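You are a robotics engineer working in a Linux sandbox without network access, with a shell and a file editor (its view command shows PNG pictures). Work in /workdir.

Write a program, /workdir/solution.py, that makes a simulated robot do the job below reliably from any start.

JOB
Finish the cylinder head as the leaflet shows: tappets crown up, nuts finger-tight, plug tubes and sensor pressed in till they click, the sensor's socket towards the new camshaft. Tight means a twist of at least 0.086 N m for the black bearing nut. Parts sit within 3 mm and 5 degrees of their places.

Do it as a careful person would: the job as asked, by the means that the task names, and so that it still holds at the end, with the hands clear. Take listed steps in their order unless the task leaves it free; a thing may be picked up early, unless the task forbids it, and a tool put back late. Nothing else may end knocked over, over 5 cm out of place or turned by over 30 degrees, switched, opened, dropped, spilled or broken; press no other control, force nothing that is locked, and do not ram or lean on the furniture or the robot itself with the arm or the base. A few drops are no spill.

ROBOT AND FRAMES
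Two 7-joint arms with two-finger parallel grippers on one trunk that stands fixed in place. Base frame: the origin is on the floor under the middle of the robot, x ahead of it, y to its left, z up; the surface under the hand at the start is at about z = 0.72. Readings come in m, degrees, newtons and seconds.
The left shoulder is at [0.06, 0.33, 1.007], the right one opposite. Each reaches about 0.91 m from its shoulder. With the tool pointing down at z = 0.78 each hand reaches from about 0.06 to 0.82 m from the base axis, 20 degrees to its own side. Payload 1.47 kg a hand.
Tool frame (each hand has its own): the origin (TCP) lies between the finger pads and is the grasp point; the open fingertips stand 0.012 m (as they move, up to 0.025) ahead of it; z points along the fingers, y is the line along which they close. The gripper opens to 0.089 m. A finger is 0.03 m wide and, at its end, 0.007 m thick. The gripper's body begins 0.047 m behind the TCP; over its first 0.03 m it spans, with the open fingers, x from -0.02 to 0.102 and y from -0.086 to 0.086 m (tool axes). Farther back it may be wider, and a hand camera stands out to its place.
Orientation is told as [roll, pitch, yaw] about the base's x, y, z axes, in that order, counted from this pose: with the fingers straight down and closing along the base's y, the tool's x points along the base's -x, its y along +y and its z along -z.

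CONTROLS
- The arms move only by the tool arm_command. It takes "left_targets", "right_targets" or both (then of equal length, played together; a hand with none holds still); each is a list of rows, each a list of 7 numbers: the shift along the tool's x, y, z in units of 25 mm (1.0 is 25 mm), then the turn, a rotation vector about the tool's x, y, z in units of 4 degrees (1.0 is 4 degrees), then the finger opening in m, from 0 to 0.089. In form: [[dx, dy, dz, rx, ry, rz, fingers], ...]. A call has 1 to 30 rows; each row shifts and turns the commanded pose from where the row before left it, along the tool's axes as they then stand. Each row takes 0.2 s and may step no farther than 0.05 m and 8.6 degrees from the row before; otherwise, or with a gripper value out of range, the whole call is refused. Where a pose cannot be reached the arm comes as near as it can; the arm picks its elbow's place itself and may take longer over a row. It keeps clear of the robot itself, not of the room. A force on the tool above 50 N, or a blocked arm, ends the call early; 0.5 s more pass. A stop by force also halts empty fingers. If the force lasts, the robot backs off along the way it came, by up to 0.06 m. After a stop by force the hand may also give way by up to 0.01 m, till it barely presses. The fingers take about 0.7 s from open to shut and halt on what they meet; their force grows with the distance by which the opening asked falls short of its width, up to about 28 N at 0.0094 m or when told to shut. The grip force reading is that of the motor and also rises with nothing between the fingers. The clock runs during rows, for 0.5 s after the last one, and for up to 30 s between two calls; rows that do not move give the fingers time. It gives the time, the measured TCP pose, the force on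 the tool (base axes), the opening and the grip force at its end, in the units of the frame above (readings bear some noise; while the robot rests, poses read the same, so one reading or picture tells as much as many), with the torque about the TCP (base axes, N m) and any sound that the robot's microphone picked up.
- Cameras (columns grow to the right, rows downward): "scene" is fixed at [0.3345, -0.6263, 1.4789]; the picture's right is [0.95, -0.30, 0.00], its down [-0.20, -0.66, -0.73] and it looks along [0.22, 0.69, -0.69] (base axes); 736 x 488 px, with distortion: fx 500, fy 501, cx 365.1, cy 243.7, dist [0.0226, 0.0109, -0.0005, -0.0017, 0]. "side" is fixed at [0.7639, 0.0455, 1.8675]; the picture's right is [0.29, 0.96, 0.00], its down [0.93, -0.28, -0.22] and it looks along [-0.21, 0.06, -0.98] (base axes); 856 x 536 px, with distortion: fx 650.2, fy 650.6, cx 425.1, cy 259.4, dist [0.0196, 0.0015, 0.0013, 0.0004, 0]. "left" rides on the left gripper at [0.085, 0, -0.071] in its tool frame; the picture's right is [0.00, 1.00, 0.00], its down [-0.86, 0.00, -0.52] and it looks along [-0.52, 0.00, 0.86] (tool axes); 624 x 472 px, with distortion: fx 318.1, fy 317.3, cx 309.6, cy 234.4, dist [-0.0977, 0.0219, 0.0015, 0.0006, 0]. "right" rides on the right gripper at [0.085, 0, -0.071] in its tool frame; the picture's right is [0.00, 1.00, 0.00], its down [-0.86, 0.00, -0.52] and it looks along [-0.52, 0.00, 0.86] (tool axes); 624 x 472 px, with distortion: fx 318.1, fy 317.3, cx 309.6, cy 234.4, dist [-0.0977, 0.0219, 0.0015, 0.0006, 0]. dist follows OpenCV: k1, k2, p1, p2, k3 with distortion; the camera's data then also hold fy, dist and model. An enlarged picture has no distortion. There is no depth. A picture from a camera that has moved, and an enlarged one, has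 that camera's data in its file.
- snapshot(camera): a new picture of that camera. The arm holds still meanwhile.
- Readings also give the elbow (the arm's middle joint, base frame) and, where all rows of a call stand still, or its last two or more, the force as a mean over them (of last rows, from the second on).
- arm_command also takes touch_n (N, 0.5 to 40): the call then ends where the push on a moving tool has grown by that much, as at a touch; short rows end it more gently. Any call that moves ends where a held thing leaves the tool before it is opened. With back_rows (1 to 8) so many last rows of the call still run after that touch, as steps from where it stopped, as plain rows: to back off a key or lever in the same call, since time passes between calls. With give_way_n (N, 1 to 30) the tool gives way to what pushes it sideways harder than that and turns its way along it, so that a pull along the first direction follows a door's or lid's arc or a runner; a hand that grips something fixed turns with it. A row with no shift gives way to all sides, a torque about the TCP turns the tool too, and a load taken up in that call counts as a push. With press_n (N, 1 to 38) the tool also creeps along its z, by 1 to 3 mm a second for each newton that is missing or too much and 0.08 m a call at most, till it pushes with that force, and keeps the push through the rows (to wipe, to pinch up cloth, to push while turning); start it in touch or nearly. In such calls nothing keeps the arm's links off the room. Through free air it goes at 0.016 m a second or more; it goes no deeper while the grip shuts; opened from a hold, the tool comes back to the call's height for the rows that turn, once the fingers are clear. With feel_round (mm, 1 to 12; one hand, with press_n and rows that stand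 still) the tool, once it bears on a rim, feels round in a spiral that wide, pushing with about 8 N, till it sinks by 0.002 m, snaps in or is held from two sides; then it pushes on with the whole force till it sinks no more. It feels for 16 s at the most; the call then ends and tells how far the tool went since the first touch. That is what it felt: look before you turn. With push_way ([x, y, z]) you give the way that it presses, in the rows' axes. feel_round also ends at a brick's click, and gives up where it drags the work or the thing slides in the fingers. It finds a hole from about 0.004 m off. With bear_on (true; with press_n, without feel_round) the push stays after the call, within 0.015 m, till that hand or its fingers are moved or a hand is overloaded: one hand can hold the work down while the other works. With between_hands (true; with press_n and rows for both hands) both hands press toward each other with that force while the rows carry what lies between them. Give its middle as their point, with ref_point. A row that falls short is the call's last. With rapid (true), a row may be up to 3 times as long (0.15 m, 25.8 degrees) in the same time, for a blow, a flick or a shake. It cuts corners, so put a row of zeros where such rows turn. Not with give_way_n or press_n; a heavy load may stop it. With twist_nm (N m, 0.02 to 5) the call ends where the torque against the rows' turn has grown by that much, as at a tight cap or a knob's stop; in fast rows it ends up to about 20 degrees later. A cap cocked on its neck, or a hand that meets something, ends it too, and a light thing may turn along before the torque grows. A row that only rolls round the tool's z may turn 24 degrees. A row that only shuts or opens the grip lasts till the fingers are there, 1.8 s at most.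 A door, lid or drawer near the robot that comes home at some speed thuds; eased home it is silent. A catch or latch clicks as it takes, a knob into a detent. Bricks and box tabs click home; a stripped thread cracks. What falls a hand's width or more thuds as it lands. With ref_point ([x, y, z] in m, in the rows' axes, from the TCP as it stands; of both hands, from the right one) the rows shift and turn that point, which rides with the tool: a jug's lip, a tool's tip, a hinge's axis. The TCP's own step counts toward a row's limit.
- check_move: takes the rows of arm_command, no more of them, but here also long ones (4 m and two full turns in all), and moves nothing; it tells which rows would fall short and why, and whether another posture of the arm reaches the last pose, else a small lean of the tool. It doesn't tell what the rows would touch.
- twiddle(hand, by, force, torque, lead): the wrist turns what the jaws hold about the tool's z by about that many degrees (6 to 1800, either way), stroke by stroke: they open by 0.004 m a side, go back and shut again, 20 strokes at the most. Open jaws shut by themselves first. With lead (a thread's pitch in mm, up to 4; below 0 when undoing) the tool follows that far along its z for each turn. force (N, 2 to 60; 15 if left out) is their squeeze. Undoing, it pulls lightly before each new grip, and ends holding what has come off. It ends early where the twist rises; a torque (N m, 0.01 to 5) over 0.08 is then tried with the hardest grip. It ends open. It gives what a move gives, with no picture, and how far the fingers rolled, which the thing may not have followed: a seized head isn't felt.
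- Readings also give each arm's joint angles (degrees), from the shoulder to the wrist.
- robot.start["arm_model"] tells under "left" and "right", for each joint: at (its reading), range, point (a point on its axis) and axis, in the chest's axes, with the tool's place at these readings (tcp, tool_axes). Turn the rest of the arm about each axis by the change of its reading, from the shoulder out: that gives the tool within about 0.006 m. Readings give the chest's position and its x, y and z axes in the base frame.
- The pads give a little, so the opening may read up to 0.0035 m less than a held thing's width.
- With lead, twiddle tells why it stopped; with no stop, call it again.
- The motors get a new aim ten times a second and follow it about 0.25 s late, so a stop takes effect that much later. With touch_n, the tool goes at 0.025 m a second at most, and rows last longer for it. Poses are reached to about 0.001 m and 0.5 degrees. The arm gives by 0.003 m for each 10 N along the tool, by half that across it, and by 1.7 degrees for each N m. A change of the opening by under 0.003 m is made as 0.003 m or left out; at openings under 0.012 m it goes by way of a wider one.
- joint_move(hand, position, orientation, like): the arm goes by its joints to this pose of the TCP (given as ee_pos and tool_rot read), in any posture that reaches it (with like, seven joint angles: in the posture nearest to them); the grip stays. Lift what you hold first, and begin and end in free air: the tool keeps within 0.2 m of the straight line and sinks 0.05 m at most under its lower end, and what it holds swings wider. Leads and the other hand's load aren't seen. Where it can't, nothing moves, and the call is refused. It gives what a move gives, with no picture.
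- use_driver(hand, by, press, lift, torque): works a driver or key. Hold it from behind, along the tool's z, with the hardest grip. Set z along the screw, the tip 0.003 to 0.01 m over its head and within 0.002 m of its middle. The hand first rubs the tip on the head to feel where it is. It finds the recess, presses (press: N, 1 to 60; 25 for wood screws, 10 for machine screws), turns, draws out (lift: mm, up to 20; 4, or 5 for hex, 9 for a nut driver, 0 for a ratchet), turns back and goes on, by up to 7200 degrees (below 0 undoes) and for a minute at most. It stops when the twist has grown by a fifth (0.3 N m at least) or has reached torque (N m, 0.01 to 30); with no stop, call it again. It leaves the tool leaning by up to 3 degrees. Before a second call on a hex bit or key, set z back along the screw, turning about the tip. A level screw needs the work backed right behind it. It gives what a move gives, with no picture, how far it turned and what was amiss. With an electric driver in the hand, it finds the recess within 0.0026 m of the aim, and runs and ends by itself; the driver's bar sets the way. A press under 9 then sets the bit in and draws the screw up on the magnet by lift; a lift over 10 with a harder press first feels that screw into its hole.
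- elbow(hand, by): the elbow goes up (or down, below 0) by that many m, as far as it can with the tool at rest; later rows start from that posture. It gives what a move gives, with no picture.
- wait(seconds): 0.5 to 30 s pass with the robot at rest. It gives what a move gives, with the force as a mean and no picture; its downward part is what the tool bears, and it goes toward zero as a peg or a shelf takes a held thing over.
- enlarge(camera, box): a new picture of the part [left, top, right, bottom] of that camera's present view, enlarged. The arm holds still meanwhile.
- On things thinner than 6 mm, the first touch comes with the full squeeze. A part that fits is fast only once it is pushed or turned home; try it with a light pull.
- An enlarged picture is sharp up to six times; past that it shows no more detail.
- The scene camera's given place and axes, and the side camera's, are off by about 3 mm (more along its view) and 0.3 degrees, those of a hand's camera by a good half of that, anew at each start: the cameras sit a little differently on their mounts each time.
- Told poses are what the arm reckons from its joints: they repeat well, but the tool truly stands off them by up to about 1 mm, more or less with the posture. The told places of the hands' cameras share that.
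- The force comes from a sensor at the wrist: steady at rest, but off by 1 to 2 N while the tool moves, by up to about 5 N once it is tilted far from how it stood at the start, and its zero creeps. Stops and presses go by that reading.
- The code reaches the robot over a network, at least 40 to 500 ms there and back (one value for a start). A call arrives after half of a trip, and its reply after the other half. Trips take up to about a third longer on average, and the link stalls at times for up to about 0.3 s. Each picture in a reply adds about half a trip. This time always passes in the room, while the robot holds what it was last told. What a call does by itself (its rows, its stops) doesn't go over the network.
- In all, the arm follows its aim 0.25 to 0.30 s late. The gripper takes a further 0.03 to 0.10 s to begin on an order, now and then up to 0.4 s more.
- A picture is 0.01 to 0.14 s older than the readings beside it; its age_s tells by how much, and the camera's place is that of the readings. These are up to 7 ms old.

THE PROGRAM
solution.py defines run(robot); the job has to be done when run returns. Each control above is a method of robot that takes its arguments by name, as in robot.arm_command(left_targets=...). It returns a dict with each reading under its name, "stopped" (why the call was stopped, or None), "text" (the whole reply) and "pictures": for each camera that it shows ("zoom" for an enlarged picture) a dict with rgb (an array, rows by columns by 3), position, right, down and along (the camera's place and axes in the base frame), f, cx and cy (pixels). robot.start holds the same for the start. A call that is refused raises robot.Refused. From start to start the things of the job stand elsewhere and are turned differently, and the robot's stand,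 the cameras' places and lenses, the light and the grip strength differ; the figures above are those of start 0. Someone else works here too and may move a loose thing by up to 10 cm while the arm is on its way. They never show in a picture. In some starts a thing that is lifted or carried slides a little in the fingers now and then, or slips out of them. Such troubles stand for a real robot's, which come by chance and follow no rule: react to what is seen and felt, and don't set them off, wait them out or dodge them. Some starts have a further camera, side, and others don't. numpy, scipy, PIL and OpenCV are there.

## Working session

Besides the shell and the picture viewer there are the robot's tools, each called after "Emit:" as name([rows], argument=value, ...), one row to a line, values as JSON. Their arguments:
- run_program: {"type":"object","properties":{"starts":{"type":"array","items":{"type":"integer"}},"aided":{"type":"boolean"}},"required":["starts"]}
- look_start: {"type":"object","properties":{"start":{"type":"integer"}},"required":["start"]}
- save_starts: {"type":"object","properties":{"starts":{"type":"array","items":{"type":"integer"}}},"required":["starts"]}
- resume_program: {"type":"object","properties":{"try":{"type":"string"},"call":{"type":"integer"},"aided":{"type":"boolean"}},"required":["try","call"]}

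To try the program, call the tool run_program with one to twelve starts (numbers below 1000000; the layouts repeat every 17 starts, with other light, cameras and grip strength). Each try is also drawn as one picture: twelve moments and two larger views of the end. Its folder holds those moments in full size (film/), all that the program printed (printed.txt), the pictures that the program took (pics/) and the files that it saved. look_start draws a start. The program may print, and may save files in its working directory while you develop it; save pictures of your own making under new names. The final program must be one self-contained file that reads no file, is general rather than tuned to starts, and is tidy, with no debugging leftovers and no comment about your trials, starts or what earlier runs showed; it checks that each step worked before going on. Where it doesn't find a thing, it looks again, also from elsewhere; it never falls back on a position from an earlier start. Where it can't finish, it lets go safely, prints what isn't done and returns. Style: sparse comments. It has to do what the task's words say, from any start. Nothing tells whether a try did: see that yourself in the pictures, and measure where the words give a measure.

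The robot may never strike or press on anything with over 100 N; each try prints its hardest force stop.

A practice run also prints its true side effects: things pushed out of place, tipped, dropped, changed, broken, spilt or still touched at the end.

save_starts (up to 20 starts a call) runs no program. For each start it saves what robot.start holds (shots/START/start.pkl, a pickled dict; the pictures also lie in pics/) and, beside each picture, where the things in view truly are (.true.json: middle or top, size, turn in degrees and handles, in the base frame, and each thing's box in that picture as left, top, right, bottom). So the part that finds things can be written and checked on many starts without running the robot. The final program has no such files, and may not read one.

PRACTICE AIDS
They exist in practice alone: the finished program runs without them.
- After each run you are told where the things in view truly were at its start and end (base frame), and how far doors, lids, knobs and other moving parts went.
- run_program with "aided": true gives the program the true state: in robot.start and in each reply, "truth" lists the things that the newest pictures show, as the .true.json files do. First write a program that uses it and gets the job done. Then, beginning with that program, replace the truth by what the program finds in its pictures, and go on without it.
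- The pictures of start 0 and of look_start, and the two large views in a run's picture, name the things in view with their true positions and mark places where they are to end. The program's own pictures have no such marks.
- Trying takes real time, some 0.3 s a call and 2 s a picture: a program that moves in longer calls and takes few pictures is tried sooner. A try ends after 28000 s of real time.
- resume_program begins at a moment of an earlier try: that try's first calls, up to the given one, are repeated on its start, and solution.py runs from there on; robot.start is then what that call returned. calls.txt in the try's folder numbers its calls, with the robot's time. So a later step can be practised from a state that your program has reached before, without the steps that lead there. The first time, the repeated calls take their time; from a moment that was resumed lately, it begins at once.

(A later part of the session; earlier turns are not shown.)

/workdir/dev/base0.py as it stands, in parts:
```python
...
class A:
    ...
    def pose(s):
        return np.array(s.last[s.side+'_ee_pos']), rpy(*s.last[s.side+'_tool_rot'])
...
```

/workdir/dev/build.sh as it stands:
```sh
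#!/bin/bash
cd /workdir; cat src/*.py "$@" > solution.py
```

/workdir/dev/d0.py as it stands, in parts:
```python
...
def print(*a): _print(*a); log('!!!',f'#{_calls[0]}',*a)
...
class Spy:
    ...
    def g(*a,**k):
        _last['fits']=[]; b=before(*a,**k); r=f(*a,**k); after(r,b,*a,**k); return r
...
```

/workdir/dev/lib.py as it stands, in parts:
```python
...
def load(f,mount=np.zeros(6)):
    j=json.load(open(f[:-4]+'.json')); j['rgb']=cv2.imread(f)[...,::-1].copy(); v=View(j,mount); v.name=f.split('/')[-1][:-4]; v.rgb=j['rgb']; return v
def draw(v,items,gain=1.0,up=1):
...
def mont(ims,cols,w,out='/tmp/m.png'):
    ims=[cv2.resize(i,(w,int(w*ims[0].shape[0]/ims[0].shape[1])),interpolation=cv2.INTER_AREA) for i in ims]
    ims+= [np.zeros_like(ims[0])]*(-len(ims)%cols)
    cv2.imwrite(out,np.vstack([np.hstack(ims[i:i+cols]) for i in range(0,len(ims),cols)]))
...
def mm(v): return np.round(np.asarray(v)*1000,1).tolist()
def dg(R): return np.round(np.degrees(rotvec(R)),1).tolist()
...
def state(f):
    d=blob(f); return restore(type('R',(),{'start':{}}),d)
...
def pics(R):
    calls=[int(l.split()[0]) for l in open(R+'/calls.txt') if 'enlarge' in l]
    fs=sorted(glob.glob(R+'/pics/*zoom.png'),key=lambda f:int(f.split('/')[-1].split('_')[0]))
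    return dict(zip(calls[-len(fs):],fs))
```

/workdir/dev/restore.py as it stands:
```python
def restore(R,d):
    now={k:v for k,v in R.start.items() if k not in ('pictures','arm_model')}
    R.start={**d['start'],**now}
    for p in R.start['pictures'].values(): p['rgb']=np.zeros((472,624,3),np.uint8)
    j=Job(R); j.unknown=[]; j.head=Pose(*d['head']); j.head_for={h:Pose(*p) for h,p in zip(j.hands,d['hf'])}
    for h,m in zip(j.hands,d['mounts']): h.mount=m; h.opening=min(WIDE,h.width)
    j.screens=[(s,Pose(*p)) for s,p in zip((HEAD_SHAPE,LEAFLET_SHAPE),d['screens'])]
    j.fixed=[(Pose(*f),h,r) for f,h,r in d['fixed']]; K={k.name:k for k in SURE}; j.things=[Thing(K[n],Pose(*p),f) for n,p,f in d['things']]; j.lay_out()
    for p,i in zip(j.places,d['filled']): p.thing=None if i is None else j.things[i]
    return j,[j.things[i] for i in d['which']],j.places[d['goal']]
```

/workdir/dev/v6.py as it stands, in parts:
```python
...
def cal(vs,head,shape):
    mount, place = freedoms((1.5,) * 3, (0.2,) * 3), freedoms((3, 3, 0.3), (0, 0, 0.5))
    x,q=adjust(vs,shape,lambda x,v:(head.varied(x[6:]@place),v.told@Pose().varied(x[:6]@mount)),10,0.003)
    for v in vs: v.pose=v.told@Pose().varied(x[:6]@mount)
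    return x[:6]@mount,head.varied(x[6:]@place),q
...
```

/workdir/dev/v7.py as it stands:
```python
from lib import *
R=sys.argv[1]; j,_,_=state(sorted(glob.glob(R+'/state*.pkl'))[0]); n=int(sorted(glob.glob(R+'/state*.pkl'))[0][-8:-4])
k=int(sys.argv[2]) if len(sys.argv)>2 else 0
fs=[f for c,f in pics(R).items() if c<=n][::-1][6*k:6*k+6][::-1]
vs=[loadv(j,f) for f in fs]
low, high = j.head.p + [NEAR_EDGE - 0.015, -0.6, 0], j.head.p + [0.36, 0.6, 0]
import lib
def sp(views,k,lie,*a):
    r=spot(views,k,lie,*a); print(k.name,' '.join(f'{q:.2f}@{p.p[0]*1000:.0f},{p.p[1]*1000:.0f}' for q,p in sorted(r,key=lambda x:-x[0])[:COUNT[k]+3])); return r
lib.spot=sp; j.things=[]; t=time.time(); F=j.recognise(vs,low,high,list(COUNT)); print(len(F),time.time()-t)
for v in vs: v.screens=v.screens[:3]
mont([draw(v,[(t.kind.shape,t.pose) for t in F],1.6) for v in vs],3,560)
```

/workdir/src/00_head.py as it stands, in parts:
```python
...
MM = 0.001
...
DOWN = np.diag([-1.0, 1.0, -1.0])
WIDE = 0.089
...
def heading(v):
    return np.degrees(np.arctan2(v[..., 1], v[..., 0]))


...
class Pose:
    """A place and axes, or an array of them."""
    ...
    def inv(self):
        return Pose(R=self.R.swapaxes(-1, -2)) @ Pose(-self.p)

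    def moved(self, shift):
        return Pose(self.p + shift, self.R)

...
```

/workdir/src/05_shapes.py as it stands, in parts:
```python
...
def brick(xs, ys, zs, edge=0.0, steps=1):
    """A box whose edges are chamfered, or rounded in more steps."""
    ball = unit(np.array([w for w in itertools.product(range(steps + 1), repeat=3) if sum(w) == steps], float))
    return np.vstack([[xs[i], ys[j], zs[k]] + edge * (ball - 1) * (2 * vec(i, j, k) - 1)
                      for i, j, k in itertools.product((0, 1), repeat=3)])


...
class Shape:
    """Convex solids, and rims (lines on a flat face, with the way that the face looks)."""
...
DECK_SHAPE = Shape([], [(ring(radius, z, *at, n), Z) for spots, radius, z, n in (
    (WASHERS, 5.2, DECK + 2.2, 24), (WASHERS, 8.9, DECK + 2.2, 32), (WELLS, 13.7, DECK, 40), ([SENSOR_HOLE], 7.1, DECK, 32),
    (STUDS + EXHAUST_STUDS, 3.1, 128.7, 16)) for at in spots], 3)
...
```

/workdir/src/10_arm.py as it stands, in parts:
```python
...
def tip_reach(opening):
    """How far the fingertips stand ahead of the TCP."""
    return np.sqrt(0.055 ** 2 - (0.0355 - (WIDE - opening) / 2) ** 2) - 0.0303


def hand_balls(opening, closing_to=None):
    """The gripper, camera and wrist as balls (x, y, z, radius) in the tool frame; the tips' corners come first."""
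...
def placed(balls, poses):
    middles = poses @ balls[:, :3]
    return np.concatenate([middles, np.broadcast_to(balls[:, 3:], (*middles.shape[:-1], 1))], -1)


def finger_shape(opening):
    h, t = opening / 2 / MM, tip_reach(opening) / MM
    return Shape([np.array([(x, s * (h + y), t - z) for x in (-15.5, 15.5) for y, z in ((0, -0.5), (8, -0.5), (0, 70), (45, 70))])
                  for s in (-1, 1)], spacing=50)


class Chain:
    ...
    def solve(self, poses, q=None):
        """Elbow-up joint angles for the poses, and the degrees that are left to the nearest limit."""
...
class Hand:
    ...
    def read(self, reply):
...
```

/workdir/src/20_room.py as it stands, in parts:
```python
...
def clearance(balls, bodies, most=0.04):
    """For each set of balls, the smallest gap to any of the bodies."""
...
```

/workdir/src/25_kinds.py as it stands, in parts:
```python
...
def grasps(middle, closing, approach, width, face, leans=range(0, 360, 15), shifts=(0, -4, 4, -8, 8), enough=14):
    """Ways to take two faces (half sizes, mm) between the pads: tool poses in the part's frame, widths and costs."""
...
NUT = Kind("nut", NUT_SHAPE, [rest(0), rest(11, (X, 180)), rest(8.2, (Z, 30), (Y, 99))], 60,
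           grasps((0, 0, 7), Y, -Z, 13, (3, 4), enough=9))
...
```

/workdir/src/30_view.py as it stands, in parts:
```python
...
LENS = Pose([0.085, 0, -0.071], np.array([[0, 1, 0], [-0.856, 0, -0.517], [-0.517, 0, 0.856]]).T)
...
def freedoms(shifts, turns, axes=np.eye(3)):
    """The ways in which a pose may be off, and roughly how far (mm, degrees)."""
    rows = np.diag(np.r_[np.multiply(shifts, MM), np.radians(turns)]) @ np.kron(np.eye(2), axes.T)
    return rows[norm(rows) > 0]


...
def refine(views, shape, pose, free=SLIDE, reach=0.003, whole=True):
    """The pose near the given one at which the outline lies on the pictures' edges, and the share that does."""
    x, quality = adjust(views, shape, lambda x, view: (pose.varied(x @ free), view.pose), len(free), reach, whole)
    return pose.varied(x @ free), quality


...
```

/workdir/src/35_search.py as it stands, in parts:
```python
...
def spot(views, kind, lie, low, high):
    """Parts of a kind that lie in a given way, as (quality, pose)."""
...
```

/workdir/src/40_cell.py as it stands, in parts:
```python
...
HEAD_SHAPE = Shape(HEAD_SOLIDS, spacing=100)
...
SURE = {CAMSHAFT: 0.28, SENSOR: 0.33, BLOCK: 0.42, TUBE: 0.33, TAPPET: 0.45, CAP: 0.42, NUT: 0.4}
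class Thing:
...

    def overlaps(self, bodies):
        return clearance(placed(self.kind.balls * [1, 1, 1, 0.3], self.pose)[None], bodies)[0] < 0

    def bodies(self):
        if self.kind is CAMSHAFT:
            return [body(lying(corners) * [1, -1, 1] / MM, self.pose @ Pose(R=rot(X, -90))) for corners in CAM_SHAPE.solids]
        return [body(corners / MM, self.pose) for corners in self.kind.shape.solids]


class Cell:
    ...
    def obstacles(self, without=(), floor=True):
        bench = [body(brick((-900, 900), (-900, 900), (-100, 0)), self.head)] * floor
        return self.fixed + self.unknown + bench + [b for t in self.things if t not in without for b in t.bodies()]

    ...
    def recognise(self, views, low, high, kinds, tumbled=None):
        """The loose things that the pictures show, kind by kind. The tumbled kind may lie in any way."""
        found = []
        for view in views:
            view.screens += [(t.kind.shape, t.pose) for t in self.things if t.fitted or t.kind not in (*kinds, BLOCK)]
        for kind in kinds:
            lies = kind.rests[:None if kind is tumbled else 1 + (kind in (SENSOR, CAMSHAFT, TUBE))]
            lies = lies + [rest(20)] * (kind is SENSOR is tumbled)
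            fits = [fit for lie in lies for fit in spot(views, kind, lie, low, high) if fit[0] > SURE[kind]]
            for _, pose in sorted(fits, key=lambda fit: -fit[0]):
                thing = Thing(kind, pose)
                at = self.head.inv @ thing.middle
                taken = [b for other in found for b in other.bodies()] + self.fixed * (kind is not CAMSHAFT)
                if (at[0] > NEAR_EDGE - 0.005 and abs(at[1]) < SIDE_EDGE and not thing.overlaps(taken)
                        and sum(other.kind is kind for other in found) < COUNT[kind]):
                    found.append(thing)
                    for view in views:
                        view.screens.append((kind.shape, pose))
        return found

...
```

```bash
cd /workdir; python3 - <<'E'
s=open('src/40_cell.py').read()
a=s.index("            fits = [fit for lie in lies"); b=s.index("                at = self.head.inv @ thing.middle")
s=s[:a]+'''            fits = [(quality, Thing(kind, pose)) for lie in lies for quality, pose in spot(views, kind, lie, low, high)]
            larger = [b for other in found for b in other.bodies()] + self.fixed * (kind is NUT)
            fits = [(quality - 0.17 * thing.overlaps(larger, 1.1), thing) for quality, thing in fits]
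            for _, thing in sorted((fit for fit in fits if fit[0] > SURE[kind]), key=lambda fit: -fit[0]):
'''+s[b:]
s=s.replace("view.screens.append((kind.shape, pose))","view.screens.append((kind.shape, thing.pose))")
s=s.replace("""    def overlaps(self, bodies):
        return clearance(placed(self.kind.balls * [1, 1, 1, 0.3], self.pose)[None], bodies)[0] < 0""","""    def overlaps(self, bodies, share=0.3):
        return clearance(placed(self.kind.balls * [1, 1, 1, share], self.pose)[None], bodies)[0] < 0""")
open('src/40_cell.py','w').write(s)
E
echo "print([(t.kind.name[-3:],np.round(t.middle[:2]*1000).astype(int).tolist()) for t in F[-9:]])" >> dev/v7.py; cd dev; python3 v7.py /workdir/runs/018_start22 | tail -2; cd ..; dev/build.sh dev/d0.py
```

```text
21 32.265862226486206
[('cap', [672, -65]), ('cap', [659, -189]), ('cap', [373, -319]), ('nut', [496, -490]), ('nut', [295, -355]), ('nut', [372, -427]), ('nut', [472, -319]), ('nut', [437, -439]), ('nut', [393, -495])]
```

Emit:
run_program(starts=[22,34])

```text
start 22: the program ran to its end; ended at 531 s after 278 calls; force stops 0; side effects: none; picture: runs/020_start22/film.png
truly, at the start (base frame, m): bucket tappet middle [0.617, 0.19, 0.732], turned -87.0 degrees; bucket tappet middle [0.383, 0.204, 0.732], turned 64.0 degrees; bucket tappet middle [0.569, 0.195, 0.732], turned -92.0 degrees; bucket tappet middle [0.337, 0.145, 0.732], turned 7.0 degrees; bucket tappet middle [0.716, 0.111, 0.732], turned 175.0 degrees; bucket tappet middle [0.405, 0.144, 0.732], turned 104.0 degrees; inlet camshaft middle [0.327, -0.089, 0.75], turned -90.0 degrees; bearing cap middle [0.672, -0.066, 0.73], turned 53.0 degrees; bearing cap middle [0.658, -0.19, 0.73], turned -35.0 degrees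; bearing cap middle [0.373, -0.319, 0.73], turned 55.0 degrees; black bearing nut middle [0.437, -0.439, 0.725], turned 137.0 degrees; black bearing nut middle [0.393, -0.494, 0.725], turned -169.0 degrees; plug tube middle [0.64, 0.336, 0.733], turned -39.0 degrees; black bearing nut middle [0.472, -0.32, 0.725], turned 75.0 degrees; black bearing nut middle [0.372, -0.428, 0.725], turned 41.0 degrees; plug tube middle [0.639, 0.038, 0.733], turned -154.0 degrees
truly, at the end (base frame, m): bucket tappet middle [0.448, -0.043, 0.788], turned -92.0 degrees; bucket tappet middle [0.448, -0.207, 0.788], turned -167.0 degrees; bucket tappet middle [0.448, -0.079, 0.788], turned -105.0 degrees; bucket tappet middle [0.448, -0.161, 0.788], turned 68.0 degrees; bucket tappet middle [0.448, 0.003, 0.788], turned 54.0 degrees; bucket tappet middle [0.448, -0.125, 0.788], turned -130.0 degrees; inlet camshaft middle [0.327, -0.089, 0.75], turned -90.0 degrees; bearing cap middle [0.672, -0.066, 0.73], turned 53.0 degrees; bearing cap middle [0.658, -0.19, 0.73], turned -35.0 degrees; bearing cap middle [0.373, -0.319, 0.73], turned 55.0 degrees; black bearing nut middle [0.437, -0.439, 0.725], turned 137.0 degrees; black bearing nut middle [0.393, -0.494, 0.725], turned -169.0 degrees; plug tube middle [0.64, 0.336, 0.733], turned -39.0 degrees; black bearing nut middle [0.472, -0.32, 0.725], turned 75.0 degrees; black bearing nut middle [0.372, -0.428, 0.725], turned 41.0 degrees; plug tube middle [0.639, 0.038, 0.733], turned -154.0 degrees
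Trying again: the right arm was stopped on its way (None).
Trying again: no clear way for the right arm.
Stopped: no way to bring a sensor to its place. Not done: 1 x sensor, 1 x camshaft, 3 x bearing cap, 6 x nut, 3 x plug tube

start 34: the program ran to its end; ended at 394 s after 187 calls; force stops 0; side effects: none; picture: runs/020_start34/film.png
truly, at the start (base frame, m): bucket tappet middle [0.551, 0.371, 0.732], turned -92.0 degrees; bucket tappet middle [0.365, 0.243, 0.732], turned 175.0 degrees; bucket tappet middle [0.746, 0.244, 0.732], turned 95.0 degrees; bucket tappet middle [0.394, 0.46, 0.732], turned 145.0 degrees; bucket tappet middle [0.499, 0.54, 0.732], turned -16.0 degrees; bucket tappet middle [0.627, 0.373, 0.732], turned -67.0 degrees; inlet camshaft middle [0.427, 0.161, 0.75], turned -90.0 degrees; bearing cap middle [0.539, -0.276, 0.73], turned 63.0 degrees; bearing cap middle [0.635, -0.236, 0.73], turned -14.0 degrees; bearing cap middle [0.391, -0.237, 0.73], turned -176.0 degrees; black bearing nut middle [0.394, -0.154, 0.725], turned 113.0 degrees; black bearing nut middle [0.757, 0.013, 0.725], turned -6.0 degrees; plug tube middle [0.74, 0.352, 0.733], turned 116.0 degrees; black bearing nut middle [0.577, -0.104, 0.725], turned 177.0 degrees; black bearing nut middle [0.724, -0.077, 0.725], turned -116.0 degrees; plug tube middle [0.851, 0.461, 0.733], turned -117.0 degrees
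truly, at the end (base frame, m): bucket tappet middle [0.548, 0.171, 0.788], turned -91.0 degrees; bucket tappet middle [0.548, 0.043, 0.788], turned -62.0 degrees; bucket tappet middle [0.746, 0.244, 0.732], turned 95.0 degrees; bucket tappet middle [0.548, 0.207, 0.788], turned 123.0 degrees; bucket tappet middle [0.549, 0.089, 0.788], turned 44.0 degrees; bucket tappet middle [0.548, 0.125, 0.788], turned 33.0 degrees; inlet camshaft middle [0.427, 0.161, 0.75], turned -90.0 degrees; bearing cap middle [0.539, -0.276, 0.73], turned 63.0 degrees; bearing cap middle [0.635, -0.236, 0.73], turned -14.0 degrees; bearing cap middle [0.391, -0.237, 0.73], turned -176.0 degrees; black bearing nut middle [0.394, -0.154, 0.725], turned 113.0 degrees; black bearing nut middle [0.757, 0.013, 0.725], turned -6.0 degrees; plug tube middle [0.74, 0.352, 0.733], turned 116.0 degrees; black bearing nut middle [0.577, -0.104, 0.725], turned 177.0 degrees; black bearing nut middle [0.724, -0.077, 0.725], turned -116.0 degrees; plug tube middle [0.851, 0.461, 0.733], turned -117.0 degrees
Stopped: no way to bring a tappet to its place. Not done: 1 x tappet, 1 x sensor, 1 x camshaft, 3 x bearing cap, 6 x nut, 3 x plug tube
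```

```bash
cd /workdir; grep -v "see_deck\|pick q" runs/020_start22/log.txt | cut -c1-170 | tail -42; tail -12 runs/020_start22/trace.txt | cut -c1-130; echo; grep -v "see_deck\|pick q" runs/020_start34/log.txt | cut -c1-150
```

```text
  #47 seen {'camshaft': 1, 'sensor': 1, 'block': 1, 'plug tube': 3, 'tappet': 6, 'bearing cap': 3, 'nut': 6}
left [1.6, -1.9, -0.3] [ 0.05 -0.07 -0.02] [514.4, -100.9, 719.5]
right [-1.6, 1.4, 3.2] [0.02 0.1  0.01] [515.4, -101.0, 720.1]
#47 TAPPET 0 right cost 5.7 from [382.3, 205.2, 732.0] grasp [4.0, 0.0, 42.0] [0.0, 180.0, 0.0]  plan 4s T69
  #64 grip q=0.69 q0=0.69 max=0.70 tool: [0.6, 0.4, -0.1] [-0.0, 0.5, 0.0] w27.6
  #73 lower [0.6, -0.6, -0.0] [-0.5, -0.1, 0.9] True
  #78 sits q=0.68 [-0.2, 0.3, 0.3] [0.3, 0.1, -0.1]
#78 TAPPET 1 right cost 5.5 from [336.2, 145.2, 732.0] grasp [-4.0, 0.0, 42.0] [0.0, 180.0, 0.0]  plan 3s T96
  #92 grip q=0.75 q0=0.75 max=0.76 tool: [-0.0, 0.2, -0.2] [-0.0, 0.7, -0.0] w28.0
  #101 lower [0.4, -0.4, -0.6] [-0.1, -0.2, 0.6] True
  #106 sits q=0.70 [0.1, 0.7, 0.2] [0.3, -0.3, -0.1]
#106 TAPPET 2 right cost 5.5 from [404.6, 144.6, 732.0] grasp [4.0, 0.0, 42.0] [0.0, 180.0, 0.0]  plan 3s T117
  #121 grip q=0.72 q0=0.72 max=0.73 tool: [0.5, 0.2, -0.2] [0.0, 0.7, -0.0] w28.0
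  #130 lower [0.4, -0.4, -0.3] [0.4, -0.3, 0.3] True
  #135 sits q=0.58 [-0.0, 1.0, 3.1] [-4.7, -0.1, -0.2]
#135 TAPPET 3 left cost 5.8 from [568.3, 196.3, 732.0] grasp [4.0, 0.0, 42.0] [0.0, 180.0, 0.0]  plan 2s T138
  #153 grip q=0.73 q0=0.73 max=0.74 tool: [0.1, 1.9, -0.0] [0.0, 0.7, 0.0] w27.6
  #162 lower [-0.1, 0.4, -0.1] [-0.8, 0.1, 0.7] True
  #167 sits q=0.73 [-0.1, 0.0, 0.1] [0.0, -0.1, -0.2]
#167 TAPPET 4 left cost 5.7 from [615.9, 191.6, 732.0] grasp [-4.0, 0.0, 42.0] [0.0, 180.0, 0.0]  plan 2s T158
  #180 grip q=0.70 q0=0.70 max=0.71 tool: [0.0, 1.7, -0.1] [-0.0, 0.3, -0.0] w28.0
  #189 lower [-0.2, 0.1, 0.1] [-0.9, 0.4, 0.8] True
  #194 sits q=0.73 [0.0, -0.6, 0.5] [-0.7, 0.0, -0.0]
#194 TAPPET 5 left cost 5.5 from [714.6, 113.1, 732.0] grasp [4.0, 0.0, 42.0] [0.0, 180.0, 0.0]  plan 1s T176
  #215 grip q=0.72 q0=0.72 max=0.74 tool: [-0.4, 1.4, -0.2] [0.0, 0.8, -0.0] w27.6
  #224 lower [0.3, 0.4, 0.1] [-0.7, 0.6, 0.4] True
  #229 sits q=0.77 [0.0, -0.1, 0.0] [-1.2, -0.2, 0.1]
#229 SENSOR 6 right cost 0.1 from [635.0, -314.6, 731.0] grasp [-7.2, -16.7, 7.6] [-69.3, -69.3, -69.3] via [354.9, 163.1, 731.0] plan 8s T202
  #244 grip q=0.73 q0=0.73 max=0.74 tool: [0.6, -0.3, -0.1] [0.0, 0.2, -0.0] w37.9
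  #252 lower [-0.0, 0.8, 0.2] [0.3, 0.6, 0.5] True
#255 SENSOR 6 right cost 9.9 from [349.2, 159.4, 731.2] grasp [-7.2, -19.3, 25.0] [-110.4, 110.4, 29.6] via [568.1, -370.9, 740.0] plan 7s T227
REFUSED joint_move it found no way there; nothing moved
!!! #259 Trying again: the right arm was stopped on its way (None).
  #267 seen [('sensor', [348.3, 160.0, 731.0], np.float64(0.0))]
  #270 seen [('block', [568.6, -371.4, 730.0], np.float64(1.0)), ('nut', [472.3, -318.8, 725.5], np.float64(1.0)), ('nut', [497.2, -491.0, 725.5], np.float64(1.0))]
#270 SENSOR 6 right cost 11.4 from [348.3, 160.0, 731.0] grasp [-7.2, -19.3, 25.0] [-110.4, 110.4, 29.6] via [568.6, -371.4, 740.0] plan 6s T251
!!! #270 Trying again: no clear way for the right arm.
  #273 seen [('sensor', [348.1, 159.8, 731.0], np.float64(0.0))]
  #276 seen [('nut', [472.4, -318.8, 725.5], np.float64(1.0)), ('nut', [497.4, -491.0, 725.5], np.float64(1.0)), ('nut', [568.9, -371.6, 725.5], np.float64(1.0))]
!!! #276 Stopped: no way to bring a sensor to its place. Not done: 1 x sensor, 1 x camshaft, 3 x bearing cap, 6 x nut, 3 x plug tube
END 277 T269
#262 joint r   p[487.5, -267.2, 1020.8] r[30.7, 2.9, 153.6] F[-0.7, 1.5, -0.6] M[-0.25, -0.06, 0.09] w50.0   
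#263 joint r   p[411.1, -435.6, 1084.5] r[12.4, -9.7, 164.3] F[0.1, 1.1, 0.0] M[-0.18, 0.01, 0.03] w50.0   
#264 joint r   p[291.3, -519.1, 1129.6] r[-0.2, 0.1, 180.0] F[0.5, 0.7, -0.3] M[-0.11, 0.08, 0.01] w50.0   
#265 arm_c r 2  p[329.8, -551.1, 1129.8] r[-0.3, -0.1, 179.9] F[0.4, 0.7, -0.2] M[-0.12, 0.05, 0.0] w50.0   
#266 joint l   p[318.9, 212.3, 902.4] r[0.1, 17.0, 120.0] F[-0.6, 1.1, -0.1] M[-0.15, -0.1, 0.0] w69.6   
#268 joint l   p[330.2, 360.1, 1130.2] r[0.2, 0.3, -180.0] F[-0.3, 0.1, -0.4] M[0.0, -0.07, -0.01] w69.6   
#269 joint r   p[511.5, -391.6, 967.2] r[0.2, 17.0, -160.1] F[0.0, 0.4, -0.4] M[-0.06, -0.03, -0.01] w50.0   
#271 joint r   p[329.8, -551.0, 1130.4] r[-0.1, 0.1, 180.0] F[0.2, 0.5, -0.2] M[-0.09, 0.03, 0.01] w50.0   
#272 joint l   p[317.8, 212.4, 902.3] r[0.1, 16.9, 120.1] F[-0.3, 0.6, -0.3] M[-0.09, -0.06, 0.0] w69.6   
#274 joint l   p[330.5, 360.3, 1130.3] r[0.1, 0.2, -180.0] F[-0.9, -0.2, -0.7] M[0.03, -0.15, 0.01] w69.6   
#275 joint r   p[511.2, -392.0, 966.8] r[-0.1, 16.9, -160.0] F[0.4, 0.8, -0.3] M[-0.11, 0.04, -0.02] w50.0   
#277 joint r   p[330.2, -551.3, 1130.3] r[-0.1, 0.2, 179.9] F[0.3, 0.9, 0.3] M[-0.14, 0.06, -0.01] w50.0   

  #50 seen {'camshaft': 1, 'sensor': 1, 'block': 1, 'plug tube': 3, 'tappet': 6, 'bearing cap': 3, 'nut': 6}
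left [1.0, -0.1, -1.5] [-0.19 -0.08 -0.02] [614.8, 148.5, 719.8]
right [0.0, 1.8, 2.7] [ 0.13 -0.1   0.06] [615.1, 147.5, 719.6]
#50 TAPPET 0 right cost 5.7 from [364.1, 243.1, 732.0] grasp [4.0, 0.0, 42.0] [0.0, 180.0, 0.0]  plan 3s T73
  #65 grip q=0.78 q0=0.78 max=0.79 tool: [-1.0, -0.1, -0.3] [-0.0, 0.7, 0.0] w27.6
  #69 lower [-0.3, -0.3, 11.8] [-0.7, -0.5, -0.4] True
     #70 arm_c r 2 {'press_n': 10, 'feel_round': 1.5} p[546.8, 38.6, 818.5] r[1.1, 0.1, -90.8] F[0.3, -0.5, 0.6] M[0.03, 0.01, 0.01] w27.6   it sank a
  #75 sits q=0.77 [-0.3, -0.2, 0.0] [1.1, 0.0, -0.1]
#75 TAPPET 1 left cost 5.8 from [500.7, 541.0, 732.0] grasp [-4.0, 0.0, 42.0] [0.0, 180.0, 0.0]  plan 3s T103
  #90 grip q=0.78 q0=0.78 max=0.79 tool: [0.8, -0.8, 0.3] [0.0, 0.5, 0.0] w28.1
  #99 lower [-0.3, -0.0, 10.5] [-0.5, 0.3, -0.3] True
     #100 arm_c l 2 {'press_n': 10, 'feel_round': 1.5} p[548.8, 92.6, 817.5] r[-0.2, -0.6, -89.5] F[-4.3, 2.5, 7.5] M[0.01, 0.12, -0.03] w28.1   
  #105 sits q=0.78 [0.3, 0.3, 0.2] [0.9, 0.5, -0.1]
#105 TAPPET 2 left cost 5.8 from [628.8, 372.7, 732.0] grasp [4.0, 0.0, 42.0] [0.0, 180.0, 0.0]  plan 3s T132
  #120 grip q=0.75 q0=0.75 max=0.76 tool: [0.9, -0.2, 0.3] [0.0, 0.6, 0.0] w27.6
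  #129 lower [0.2, -0.4, -0.3] [-0.4, 0.4, 1.1] True
  #134 sits q=0.73 [0.2, 0.4, 0.3] [0.1, 0.4, -0.0]
#134 TAPPET 3 left cost 5.8 from [550.0, 371.0, 732.0] grasp [4.0, 0.0, 42.0] [0.0, 180.0, 0.0]  plan 2s T152
  #148 grip q=0.75 q0=0.75 max=0.76 tool: [-0.1, 0.5, 0.1] [-0.0, 0.7, -0.0] w28.1
  #154 lower [0.1, 0.5, 11.3] [-0.2, 0.3, -0.8] True
     #155 arm_c l 2 {'press_n': 10, 'feel_round': 1.5} p[548.6, 174.9, 817.5] r[0.2, -0.4, 90.8] F[-2.1, 2.2, 7.1] M[-0.04, 0.11, -0.03] w28.1   
  #160 sits q=0.74 [0.2, -0.3, 0.0] [0.3, 0.4, 0.0]
#160 TAPPET 4 left cost 5.7 from [395.2, 460.1, 732.0] grasp [-4.0, 0.0, 42.0] [0.0, 180.0, 0.0]  plan 2s T178
  #172 grip q=0.70 q0=0.70 max=0.70 tool: [0.4, -0.0, -0.0] [0.0, 0.2, 0.0] w27.6
  #180 lower [0.4, 0.2, -0.2] [-0.2, 0.9, 0.3] True
  #185 sits q=0.72 [-0.0, -0.3, 0.0] [-0.5, 0.5, -0.1]
!!! #185 Stopped: no way to bring a tappet to its place. Not done: 1 x tappet, 1 x sensor, 1 x camshaft, 3 x bearing cap, 6 x nut, 3 x plug tube
END 187 T203
```

```bash
cd /workdir; rm -f /tmp/m.png; grep "see_deck\|pick q" runs/020_start22/log.txt | cut -c1-70 | sed -n 5,14p; grep -E "^#2(5[4-9]|6[01]) " runs/020_start22/trace.txt | cut -c1-100; cat > dev/t1.py <<'E'
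from lib import *
R='/workdir/runs/020_start22'; j,_,_=state(R+'/state0047.pkl'); P=pics(R)
ims=[]
for c,h in ((121,j.right),(153,j.left)):
    v=load(P[c],h.mount); tool=v.told@LENS.inv; hw=13.8; t=tip_reach(.0276)/MM
    sh=Shape([brick((-15,15),sorted((s*hw,s*(hw+7))),(t-30,t)) for s in (-1,1)],spacing=.7); ims.append(draw(v,[(sh,tool)],1.8))
ims+=[cv2.imread(R+f'/o{c:04d}.jpg') for c in (135,276)]
mont(ims,2,560)
E
cd dev; python3 t1.py
```

```text
  #112 pick q=0.70 [0.6, 0.2, 0.0] [0.0, 0.0, 4.3]
  #122 see_deck q=0.74 [-0.1, 0.2, 0.1] [0.0, 0.0, -0.0]
  #140 pick q=0.84 [-0.4, 0.1, 0.0] [0.0, 0.0, -1.5]
  #154 see_deck q=0.76 [-0.2, 0.3, 0.4] [0.0, 0.0, -0.0]
  #172 pick q=0.79 [-0.2, -0.0, 0.0] [0.0, 0.0, 1.7]
  #181 see_deck q=0.69 [0.0, 0.3, 0.2] [0.0, 0.0, 0.0]
  #199 pick q=0.63 [-0.1, -1.5, 0.0] [0.0, 0.0, 0.9]
  #216 see_deck q=0.76 [-0.0, 0.4, 0.4] [0.0, 0.0, -0.0]
  #235 pick q=0.80 [0.0, 1.0, 0.0] [0.0, -0.0, 1.1]
#254 arm_c r 8 {'give_way_n': 4} p[344.6, 163.7, 772.6] r[0.1, -0.1, -45.2] F[0.5, 0.8, 0.2] M[-0.13
#255 arm_c r 5  p[344.6, 163.6, 807.4] r[0.1, -0.1, -45.2] F[0.1, 0.6, -0.1] M[-0.1, 0.01, 0.0] w50.
#256 arm_c r 2  p[319.7, 119.5, 839.2] r[0.2, -0.1, -45.2] F[0.4, 0.3, -0.2] M[-0.07, 0.06, 0.0] w50
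#257 joint r   p[299.3, 116.4, 811.6] r[27.6, -9.9, -133.4] F[-1.2, 1.1, -0.9] M[-0.23, -0.19, 0.04]
#258 arm_c r 20  p[307.9, 127.8, 832.3] r[22.9, 51.7, 160.9] F[-2.3, 1.7, -2.2] M[-0.35, -0.38, 0.07
#259 arm_c r 2  p[321.1, 170.5, 803.5] r[23.3, 52.1, 161.0] F[-2.7, 1.8, -2.3] M[-0.38, -0.42, 0.09]
#260 arm_c r 2  p[307.7, 127.4, 831.9] r[22.7, 52.1, 160.9] F[-2.6, 1.7, -2.0] M[-0.34, -0.4, 0.09] 
#261 joint r   p[460.3, -52.3, 937.6] r[34.4, 32.3, 152.7] F[-2.1, 1.5, -1.9] M[-0.38, -0.26, 0.19] 
```

View /tmp/m.png

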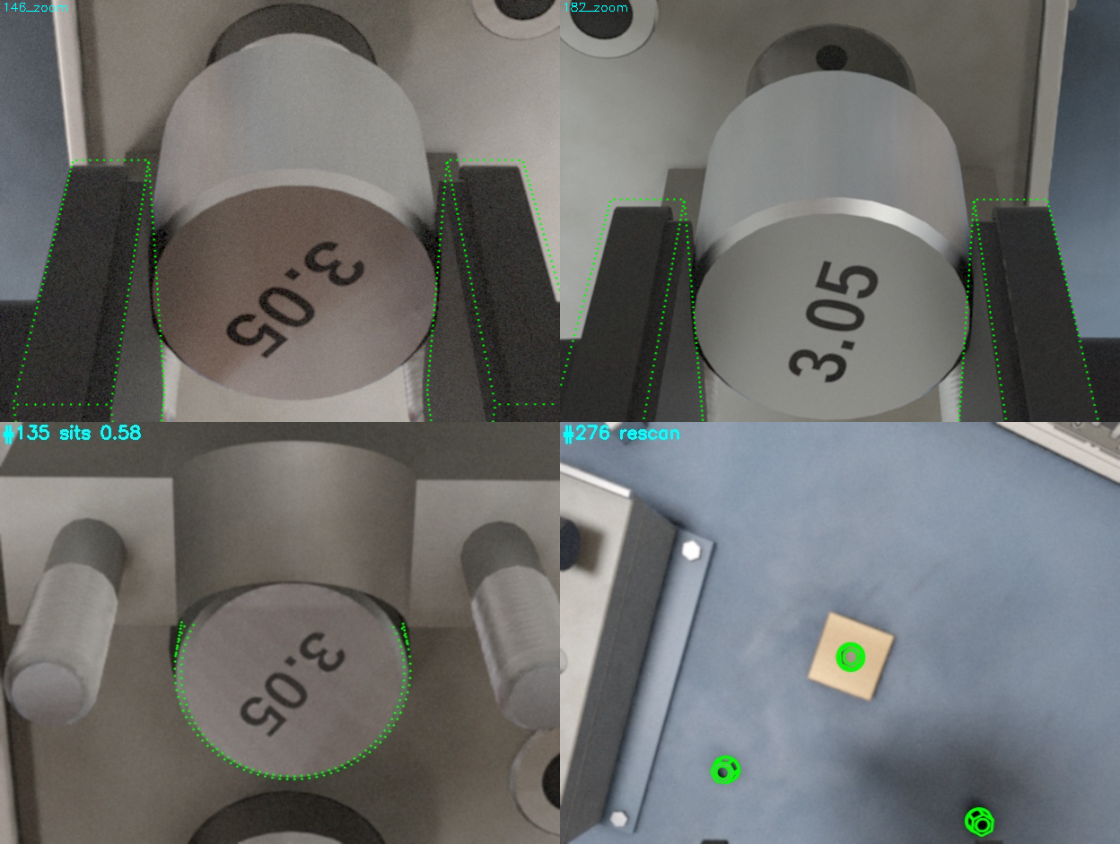

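```bash
cd /workdir; grep -E "^#1(3[6-9]|4[0-9]|5[0-3]) " runs/020_start22/trace.txt | cut -c1-110; cat > dev/t1.py <<'E'
from lib import *
R='/workdir/runs/020_start22'; j,_,_=state(R+'/state0047.pkl'); P=pics(R)
for h in j.hands:
    d=h.pose.inv@h.lens.told; print(h.side,mm(d.p),dg(LENS.R.T@d.R),h.lens.focal,h.lens.centre)
v=load(P[153],j.left.mount); t=v.told@LENS.inv; print(mm(t.p))
E
cd dev; python3 t1.py
```

```text
#136 joint r   p[472.1, -374.8, 1013.9] r[-0.1, -0.1, -135.1] F[0.7, 0.1, -0.2] M[-0.04, 0.08, -0.01] w69.6   
#137 joint r   p[329.7, -551.9, 1130.1] r[-0.3, 0.2, 179.9] F[0.4, 0.0, -0.5] M[-0.01, 0.06, 0.0] w69.6   
#138 joint l   p[567.3, 200.1, 831.9] r[0.0, -0.2, 103.5] F[-0.3, -0.1, 0.3] M[0.01, -0.06, 0.0] w88.8   
#139 arm_c l 1  p[567.3, 200.4, 832.0] r[0.0, -0.2, 103.5] F[-0.5, 0.0, 0.3] M[0.0, -0.09, 0.0] w39.6   
#141 arm_c l 2  p[567.3, 200.6, 812.6] r[0.0, -0.2, 103.5] F[-0.7, -0.2, -0.1] M[0.03, -0.11, 0.01] w39.6   
#142 arm_c l 10 {'touch_n': 4} p[567.5, 200.5, 761.8] r[0.0, -0.2, 103.5] F[-0.5, -0.3, -0.1] M[0.05, -0.09, 0
#143 arm_c l 1  p[566.6, 199.4, 761.9] r[0.0, -0.2, 103.5] F[-0.7, -0.2, 0.1] M[0.04, -0.12, 0.0] w39.6   
#144 arm_c l 1  p[566.1, 200.9, 762.1] r[0.1, 0.5, 103.5] F[-0.3, 0.0, 0.0] M[0.0, -0.06, 0.0] w39.6   
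#145 arm_c l 1  p[567.7, 200.7, 762.2] r[-0.1, -0.2, 103.5] F[-0.3, 0.1, -0.2] M[-0.02, -0.06, 0.0] w39.6   
#146 arm_c l 1  p[567.4, 200.4, 762.1] r[0.0, -0.2, 103.5] F[-0.5, -0.1, 0.0] M[0.02, -0.09, 0.0] w39.6   
#147 arm_c l 1  p[566.3, 199.8, 762.0] r[0.1, 0.2, 103.5] F[-0.6, 0.2, -0.5] M[-0.01, -0.09, 0.0] w39.6   
#148 arm_c l 1  p[566.6, 200.3, 762.4] r[0.0, 0.1, 103.5] F[0.1, -0.5, 0.3] M[0.07, -0.06, 0.0] w27.6   
#149 arm_c l 5  p[566.7, 200.3, 812.9] r[0.0, 0.1, 103.5] F[-0.5, -0.3, -0.4] M[0.06, -0.1, -0.01] w27.6   
#150 arm_c l 4  p[566.2, 200.7, 930.0] r[0.1, 0.1, 103.5] F[-0.6, 0.3, -0.8] M[-0.02, -0.11, 0.0] w27.6   
#151 joint l   p[448.1, -73.4, 929.8] r[0.2, 0.0, 90.3] F[-0.7, 0.1, -0.7] M[-0.01, -0.12, -0.01] w27.6   
#152 arm_c l 1  p[447.9, -74.7, 907.3] r[0.0, 0.0, 90.2] F[-0.4, 0.3, -0.6] M[-0.05, -0.07, 0.0] w27.6   
left [86.4, 0.6, -71.1] [0.0, 0.0, -0.0] [318.1 317.3] [309.1 233.9]
right [84.8, 0.1, -71.1] [0.0, 0.1, -0.1] [318.1 317.3] [309.1 233.9]
[446.3, -73.9, 907.5]
```

```bash
cd /workdir; cat > dev/t1.py <<'E'
from lib import *
import re
for R in ('/workdir/runs/020_start22','/workdir/runs/020_start34'):
    P=pics(R); T={}
    for l in open(R+'/trace.txt'):
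        m=re.match(r'#(\d+) \S+ (.) .*?p(\[.*?\]) r(\[.*?\])',l); T[int(m[1])]=(m[2],Pose(np.array(eval(m[3]))/1000,Rotation.from_euler('xyz',eval(m[4]),degrees=True).as_matrix()@DOWN))
    out={'l':[],'r':[]}
    for c,f in P.items():
        if c-1 in T:
            s,t=T[c-1]; v=load(f); out[s].append((round(heading(t.R[:,1])-90),mm(v.told.p-(t@LENS).p)))
    for s in out: print(s,out[s][::4])
for k in range(0,17,2):
    d=pickle.load(open(f'/workdir/shots/{k}/start.pkl','rb'))
    print(k,[(mm(np.array(d['pictures'][s]['position'])-np.array(d[s+'_ee_pos'])-[-.085,0,.071])) for s in ('left','right')])
E
cd dev; python3 t1.py
```

```text
l [(-105, [-1.1, 0.6, 0.1]), (45, [-1.2, 1.1, 0.2]), (-256, [-1.5, 0.6, 0.1]), (90, [-1.4, 0.5, 0.1]), (90, [-1.1, 0.6, 0.2])]
r [(-140, [0.3, 0.5, 0.2]), (-195, [0.7, 0.3, 0.3]), (-190, [0.8, 0.4, 0.4]), (-90, [0.4, 0.3, 0.4]), (-216, [0.2, 0.3, 0.3]), (-45, [0.1, 0.3, 0.0])]
l [(-105, [-0.6, 1.2, -0.0]), (45, [-0.3, 0.4, 0.0]), (-190, [-0.2, 0.9, -0.0]), (-91, [-0.5, 1.1, -0.1]), (90, [-0.2, 0.6, -0.1]), (90, [-0.4, 0.4, -0.4])]
r [(-140, [0.6, -1.2, 1.3]), (-195, [0.7, -0.4, -0.6]), (-170, [0.9, -0.1, 0.3])]
0 [[1.0, 0.6, -0.0], [0.2, -0.6, 0.2]]
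2 [[-0.8, -0.8, 0.1], [-0.4, 0.1, -0.1]]
4 [[-0.8, -1.3, -0.2], [-0.4, 0.5, 0.1]]
6 [[-0.8, -1.1, 0.1], [-0.5, 0.3, 0.2]]
8 [[-0.2, -0.8, 0.1], [-0.2, 0.2, 0.0]]
10 [[-1.0, -1.3, -0.1], [-0.6, 0.3, 0.4]]
12 [[-0.4, -1.9, -0.1], [-0.6, 0.3, 0.1]]
14 [[-0.4, -0.8, -0.1], [-0.1, 0.4, 0.1]]
16 [[1.4, 0.3, 0.1], [-0.0, -0.4, 0.3]]
```

```bash
cd /workdir; cat > dev/t1.py <<'E'
from lib import *
import re
from v6 import cal
for R,H in (('/workdir/runs/020_start22',[.515,-.101,.72]),('/workdir/runs/020_start34',[.615,.148,.72])):
    P=pics(R); T={}
    for l in open(R+'/trace.txt'):
        m=re.match(r'#(\d+) \S+ (.) .*?p(\[.*?\]) r(\[.*?\])',l); T[int(m[1])]=(m[2],Pose(np.array(eval(m[3]))/1000,Rotation.from_euler('xyz',eval(m[4]),degrees=True).as_matrix()@DOWN))
    n=int(sorted(glob.glob(R+'/state*.pkl'))[0][-8:-4]); cs=[c for c in P if c<=n][1:-6]
    for s in 'lr':
        for mode in (0,1):
            vs=[]
            for c in cs:
                if T[c-1][0]==s:
                    v=load(P[c]); v.screens=[(HEAD_SHAPE,Pose(H)),(finger_shape(WIDE),T[c-1][1])]
                    if mode: v.told=Pose((T[c-1][1]@LENS).p,v.told.R)
                    vs.append(v)
            m,h,q=cal(vs,Pose(H),DECK_SHAPE); print(s,mode,len(vs),mm(m[:3]),np.degrees(m[3:]).round(2),mm(h.p),round(q,3),[mm(refine([v],DECK_SHAPE,h,freedoms((1,1,1),(0,0,0)),0.001)[0].p-h.p) for v in vs][:4])
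E
cd dev; python3 t1.py
```

```text
l 0 6 [1.6, -1.8, -0.3] [ 0.05 -0.08 -0.01] [514.4, -100.9, 719.6] 0.898 [[-0.1, -0.2, 0.2], [-0.0, 0.0, 0.0], [0.0, -0.2, 0.1], [-0.0, 0.0, 0.3]]
l 1 6 [1.4, -2.1, -0.8] [-0.01 -0.01  0.03] [515.5, -101.5, 719.9] 0.828 [[-0.1, -0.1, 0.2], [-0.0, -0.0, -0.2], [-0.5, 0.6, -0.6], [0.1, 0.0, 0.0]]
r 0 5 [-1.6, 1.4, 3.2] [0.02 0.09 0.03] [515.4, -101.0, 720.1] 0.887 [[-0.0, 0.1, 0.0], [0.0, 0.1, 0.1], [-0.1, -0.1, -0.1], [-0.1, 0.0, 0.1]]
r 1 5 [-1.8, 2.4, 3.1] [0.38 0.16 0.07] [514.9, -101.4, 720.1] 0.794 [[0.1, 0.6, 0.2], [-0.1, 0.0, -0.5], [-0.0, -0.0, 0.2], [-0.0, -0.1, 0.2]]
l 0 6 [1.0, -0.1, -1.5] [-0.19 -0.08 -0.01] [614.8, 148.5, 719.8] 0.915 [[0.0, -0.1, -0.4], [0.0, -0.0, 0.2], [-0.0, 0.1, 0.0], [-0.0, 0.0, 0.1]]
l 1 6 [0.6, -0.0, -1.4] [-0.1  -0.03 -0.03] [615.1, 147.7, 719.7] 0.907 [[0.3, -0.1, -0.3], [-0.1, 0.0, -0.1], [0.1, 0.0, 0.1], [-0.0, 0.0, 0.1]]
r 0 6 [-0.0, 1.8, 2.8] [ 0.14 -0.11  0.12] [615.1, 147.5, 719.6] 0.851 [[0.3, 0.1, 0.5], [-0.1, -0.0, -0.1], [0.3, -0.0, -0.8], [-0.1, 0.1, 0.2]]
r 1 6 [-0.9, 1.2, 3.2] [0.06 0.09 0.04] [614.9, 147.6, 719.0] 0.77 [[0.3, -0.0, -0.5], [-0.2, -0.0, -0.1], [-0.1, -0.4, 0.3], [-0.2, 0.6, 0.6]]
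```

```bash
cd /workdir; cat > dev/t2.py <<'E'
from lib import *
j,th,goal=state(sys.argv[1]); t=th[0]; print(mm(t.middle),mm(j.head.p)); print([(mm(f.p-j.head.p),mm(h)) for f,h,r in j.fixed[-5:-3]])
k=t.kind
for h in j.hands:
    tools=(t.pose@k.alike)[:,None]@k.grasps[None]
    lean=np.degrees(np.arccos(np.clip(-tools.R[...,2,2],-1,1))); ok=(lean<63)&(np.abs(tools.R[...,2,1])<.4)
    T=tools[ok][::7]; L=lean[ok][::7]; q,sl=h.chain.solve(T); sl2=h.chain.solve(T.moved(.08*Z),q)[1]
    room=clearance(placed(hand_balls(k.widths[0]+.004,k.widths[0]),T),j.obstacles([t],floor=False))
    for l in np.unique(L.round()):
        m=L.round()==l; g=m&(room>0.0007)
        print(h.side,l,m.sum(),g.sum(),'slack',sl[m].max().round(),sl2[m].max().round(),'with room',np.minimum(sl,sl2)[g].max().round() if g.any() else None)
E
cd dev; python3 t2.py ../runs/020_start34/state0185.pkl
```

```text
[745.5, 244.9, 732.0] [615.0, 148.0, 720.0]
[([252.7, -155.2, 128.3], [153.5, 213.0, 7.0]), ([256.9, -155.0, 7.5], [85.0, 213.0, 7.5])]
left 0.0 292 0 slack 32.0 31.0 with room None
left 15.0 617 37 slack 41.0 45.0 with room -99.0
left 30.0 583 43 slack 43.0 45.0 with room -99.0
left 45.0 473 39 slack 44.0 47.0 with room -99.0
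left 60.0 370 36 slack 41.0 46.0 with room -99.0
right 0.0 292 0 slack -99.0 -99.0 with room None
right 15.0 617 37 slack -99.0 -99.0 with room -99.0
right 30.0 583 43 slack -99.0 -99.0 with room -99.0
right 45.0 473 39 slack -99.0 -2.0 with room -99.0
right 60.0 370 36 slack -99.0 5.0 with room -99.0
```

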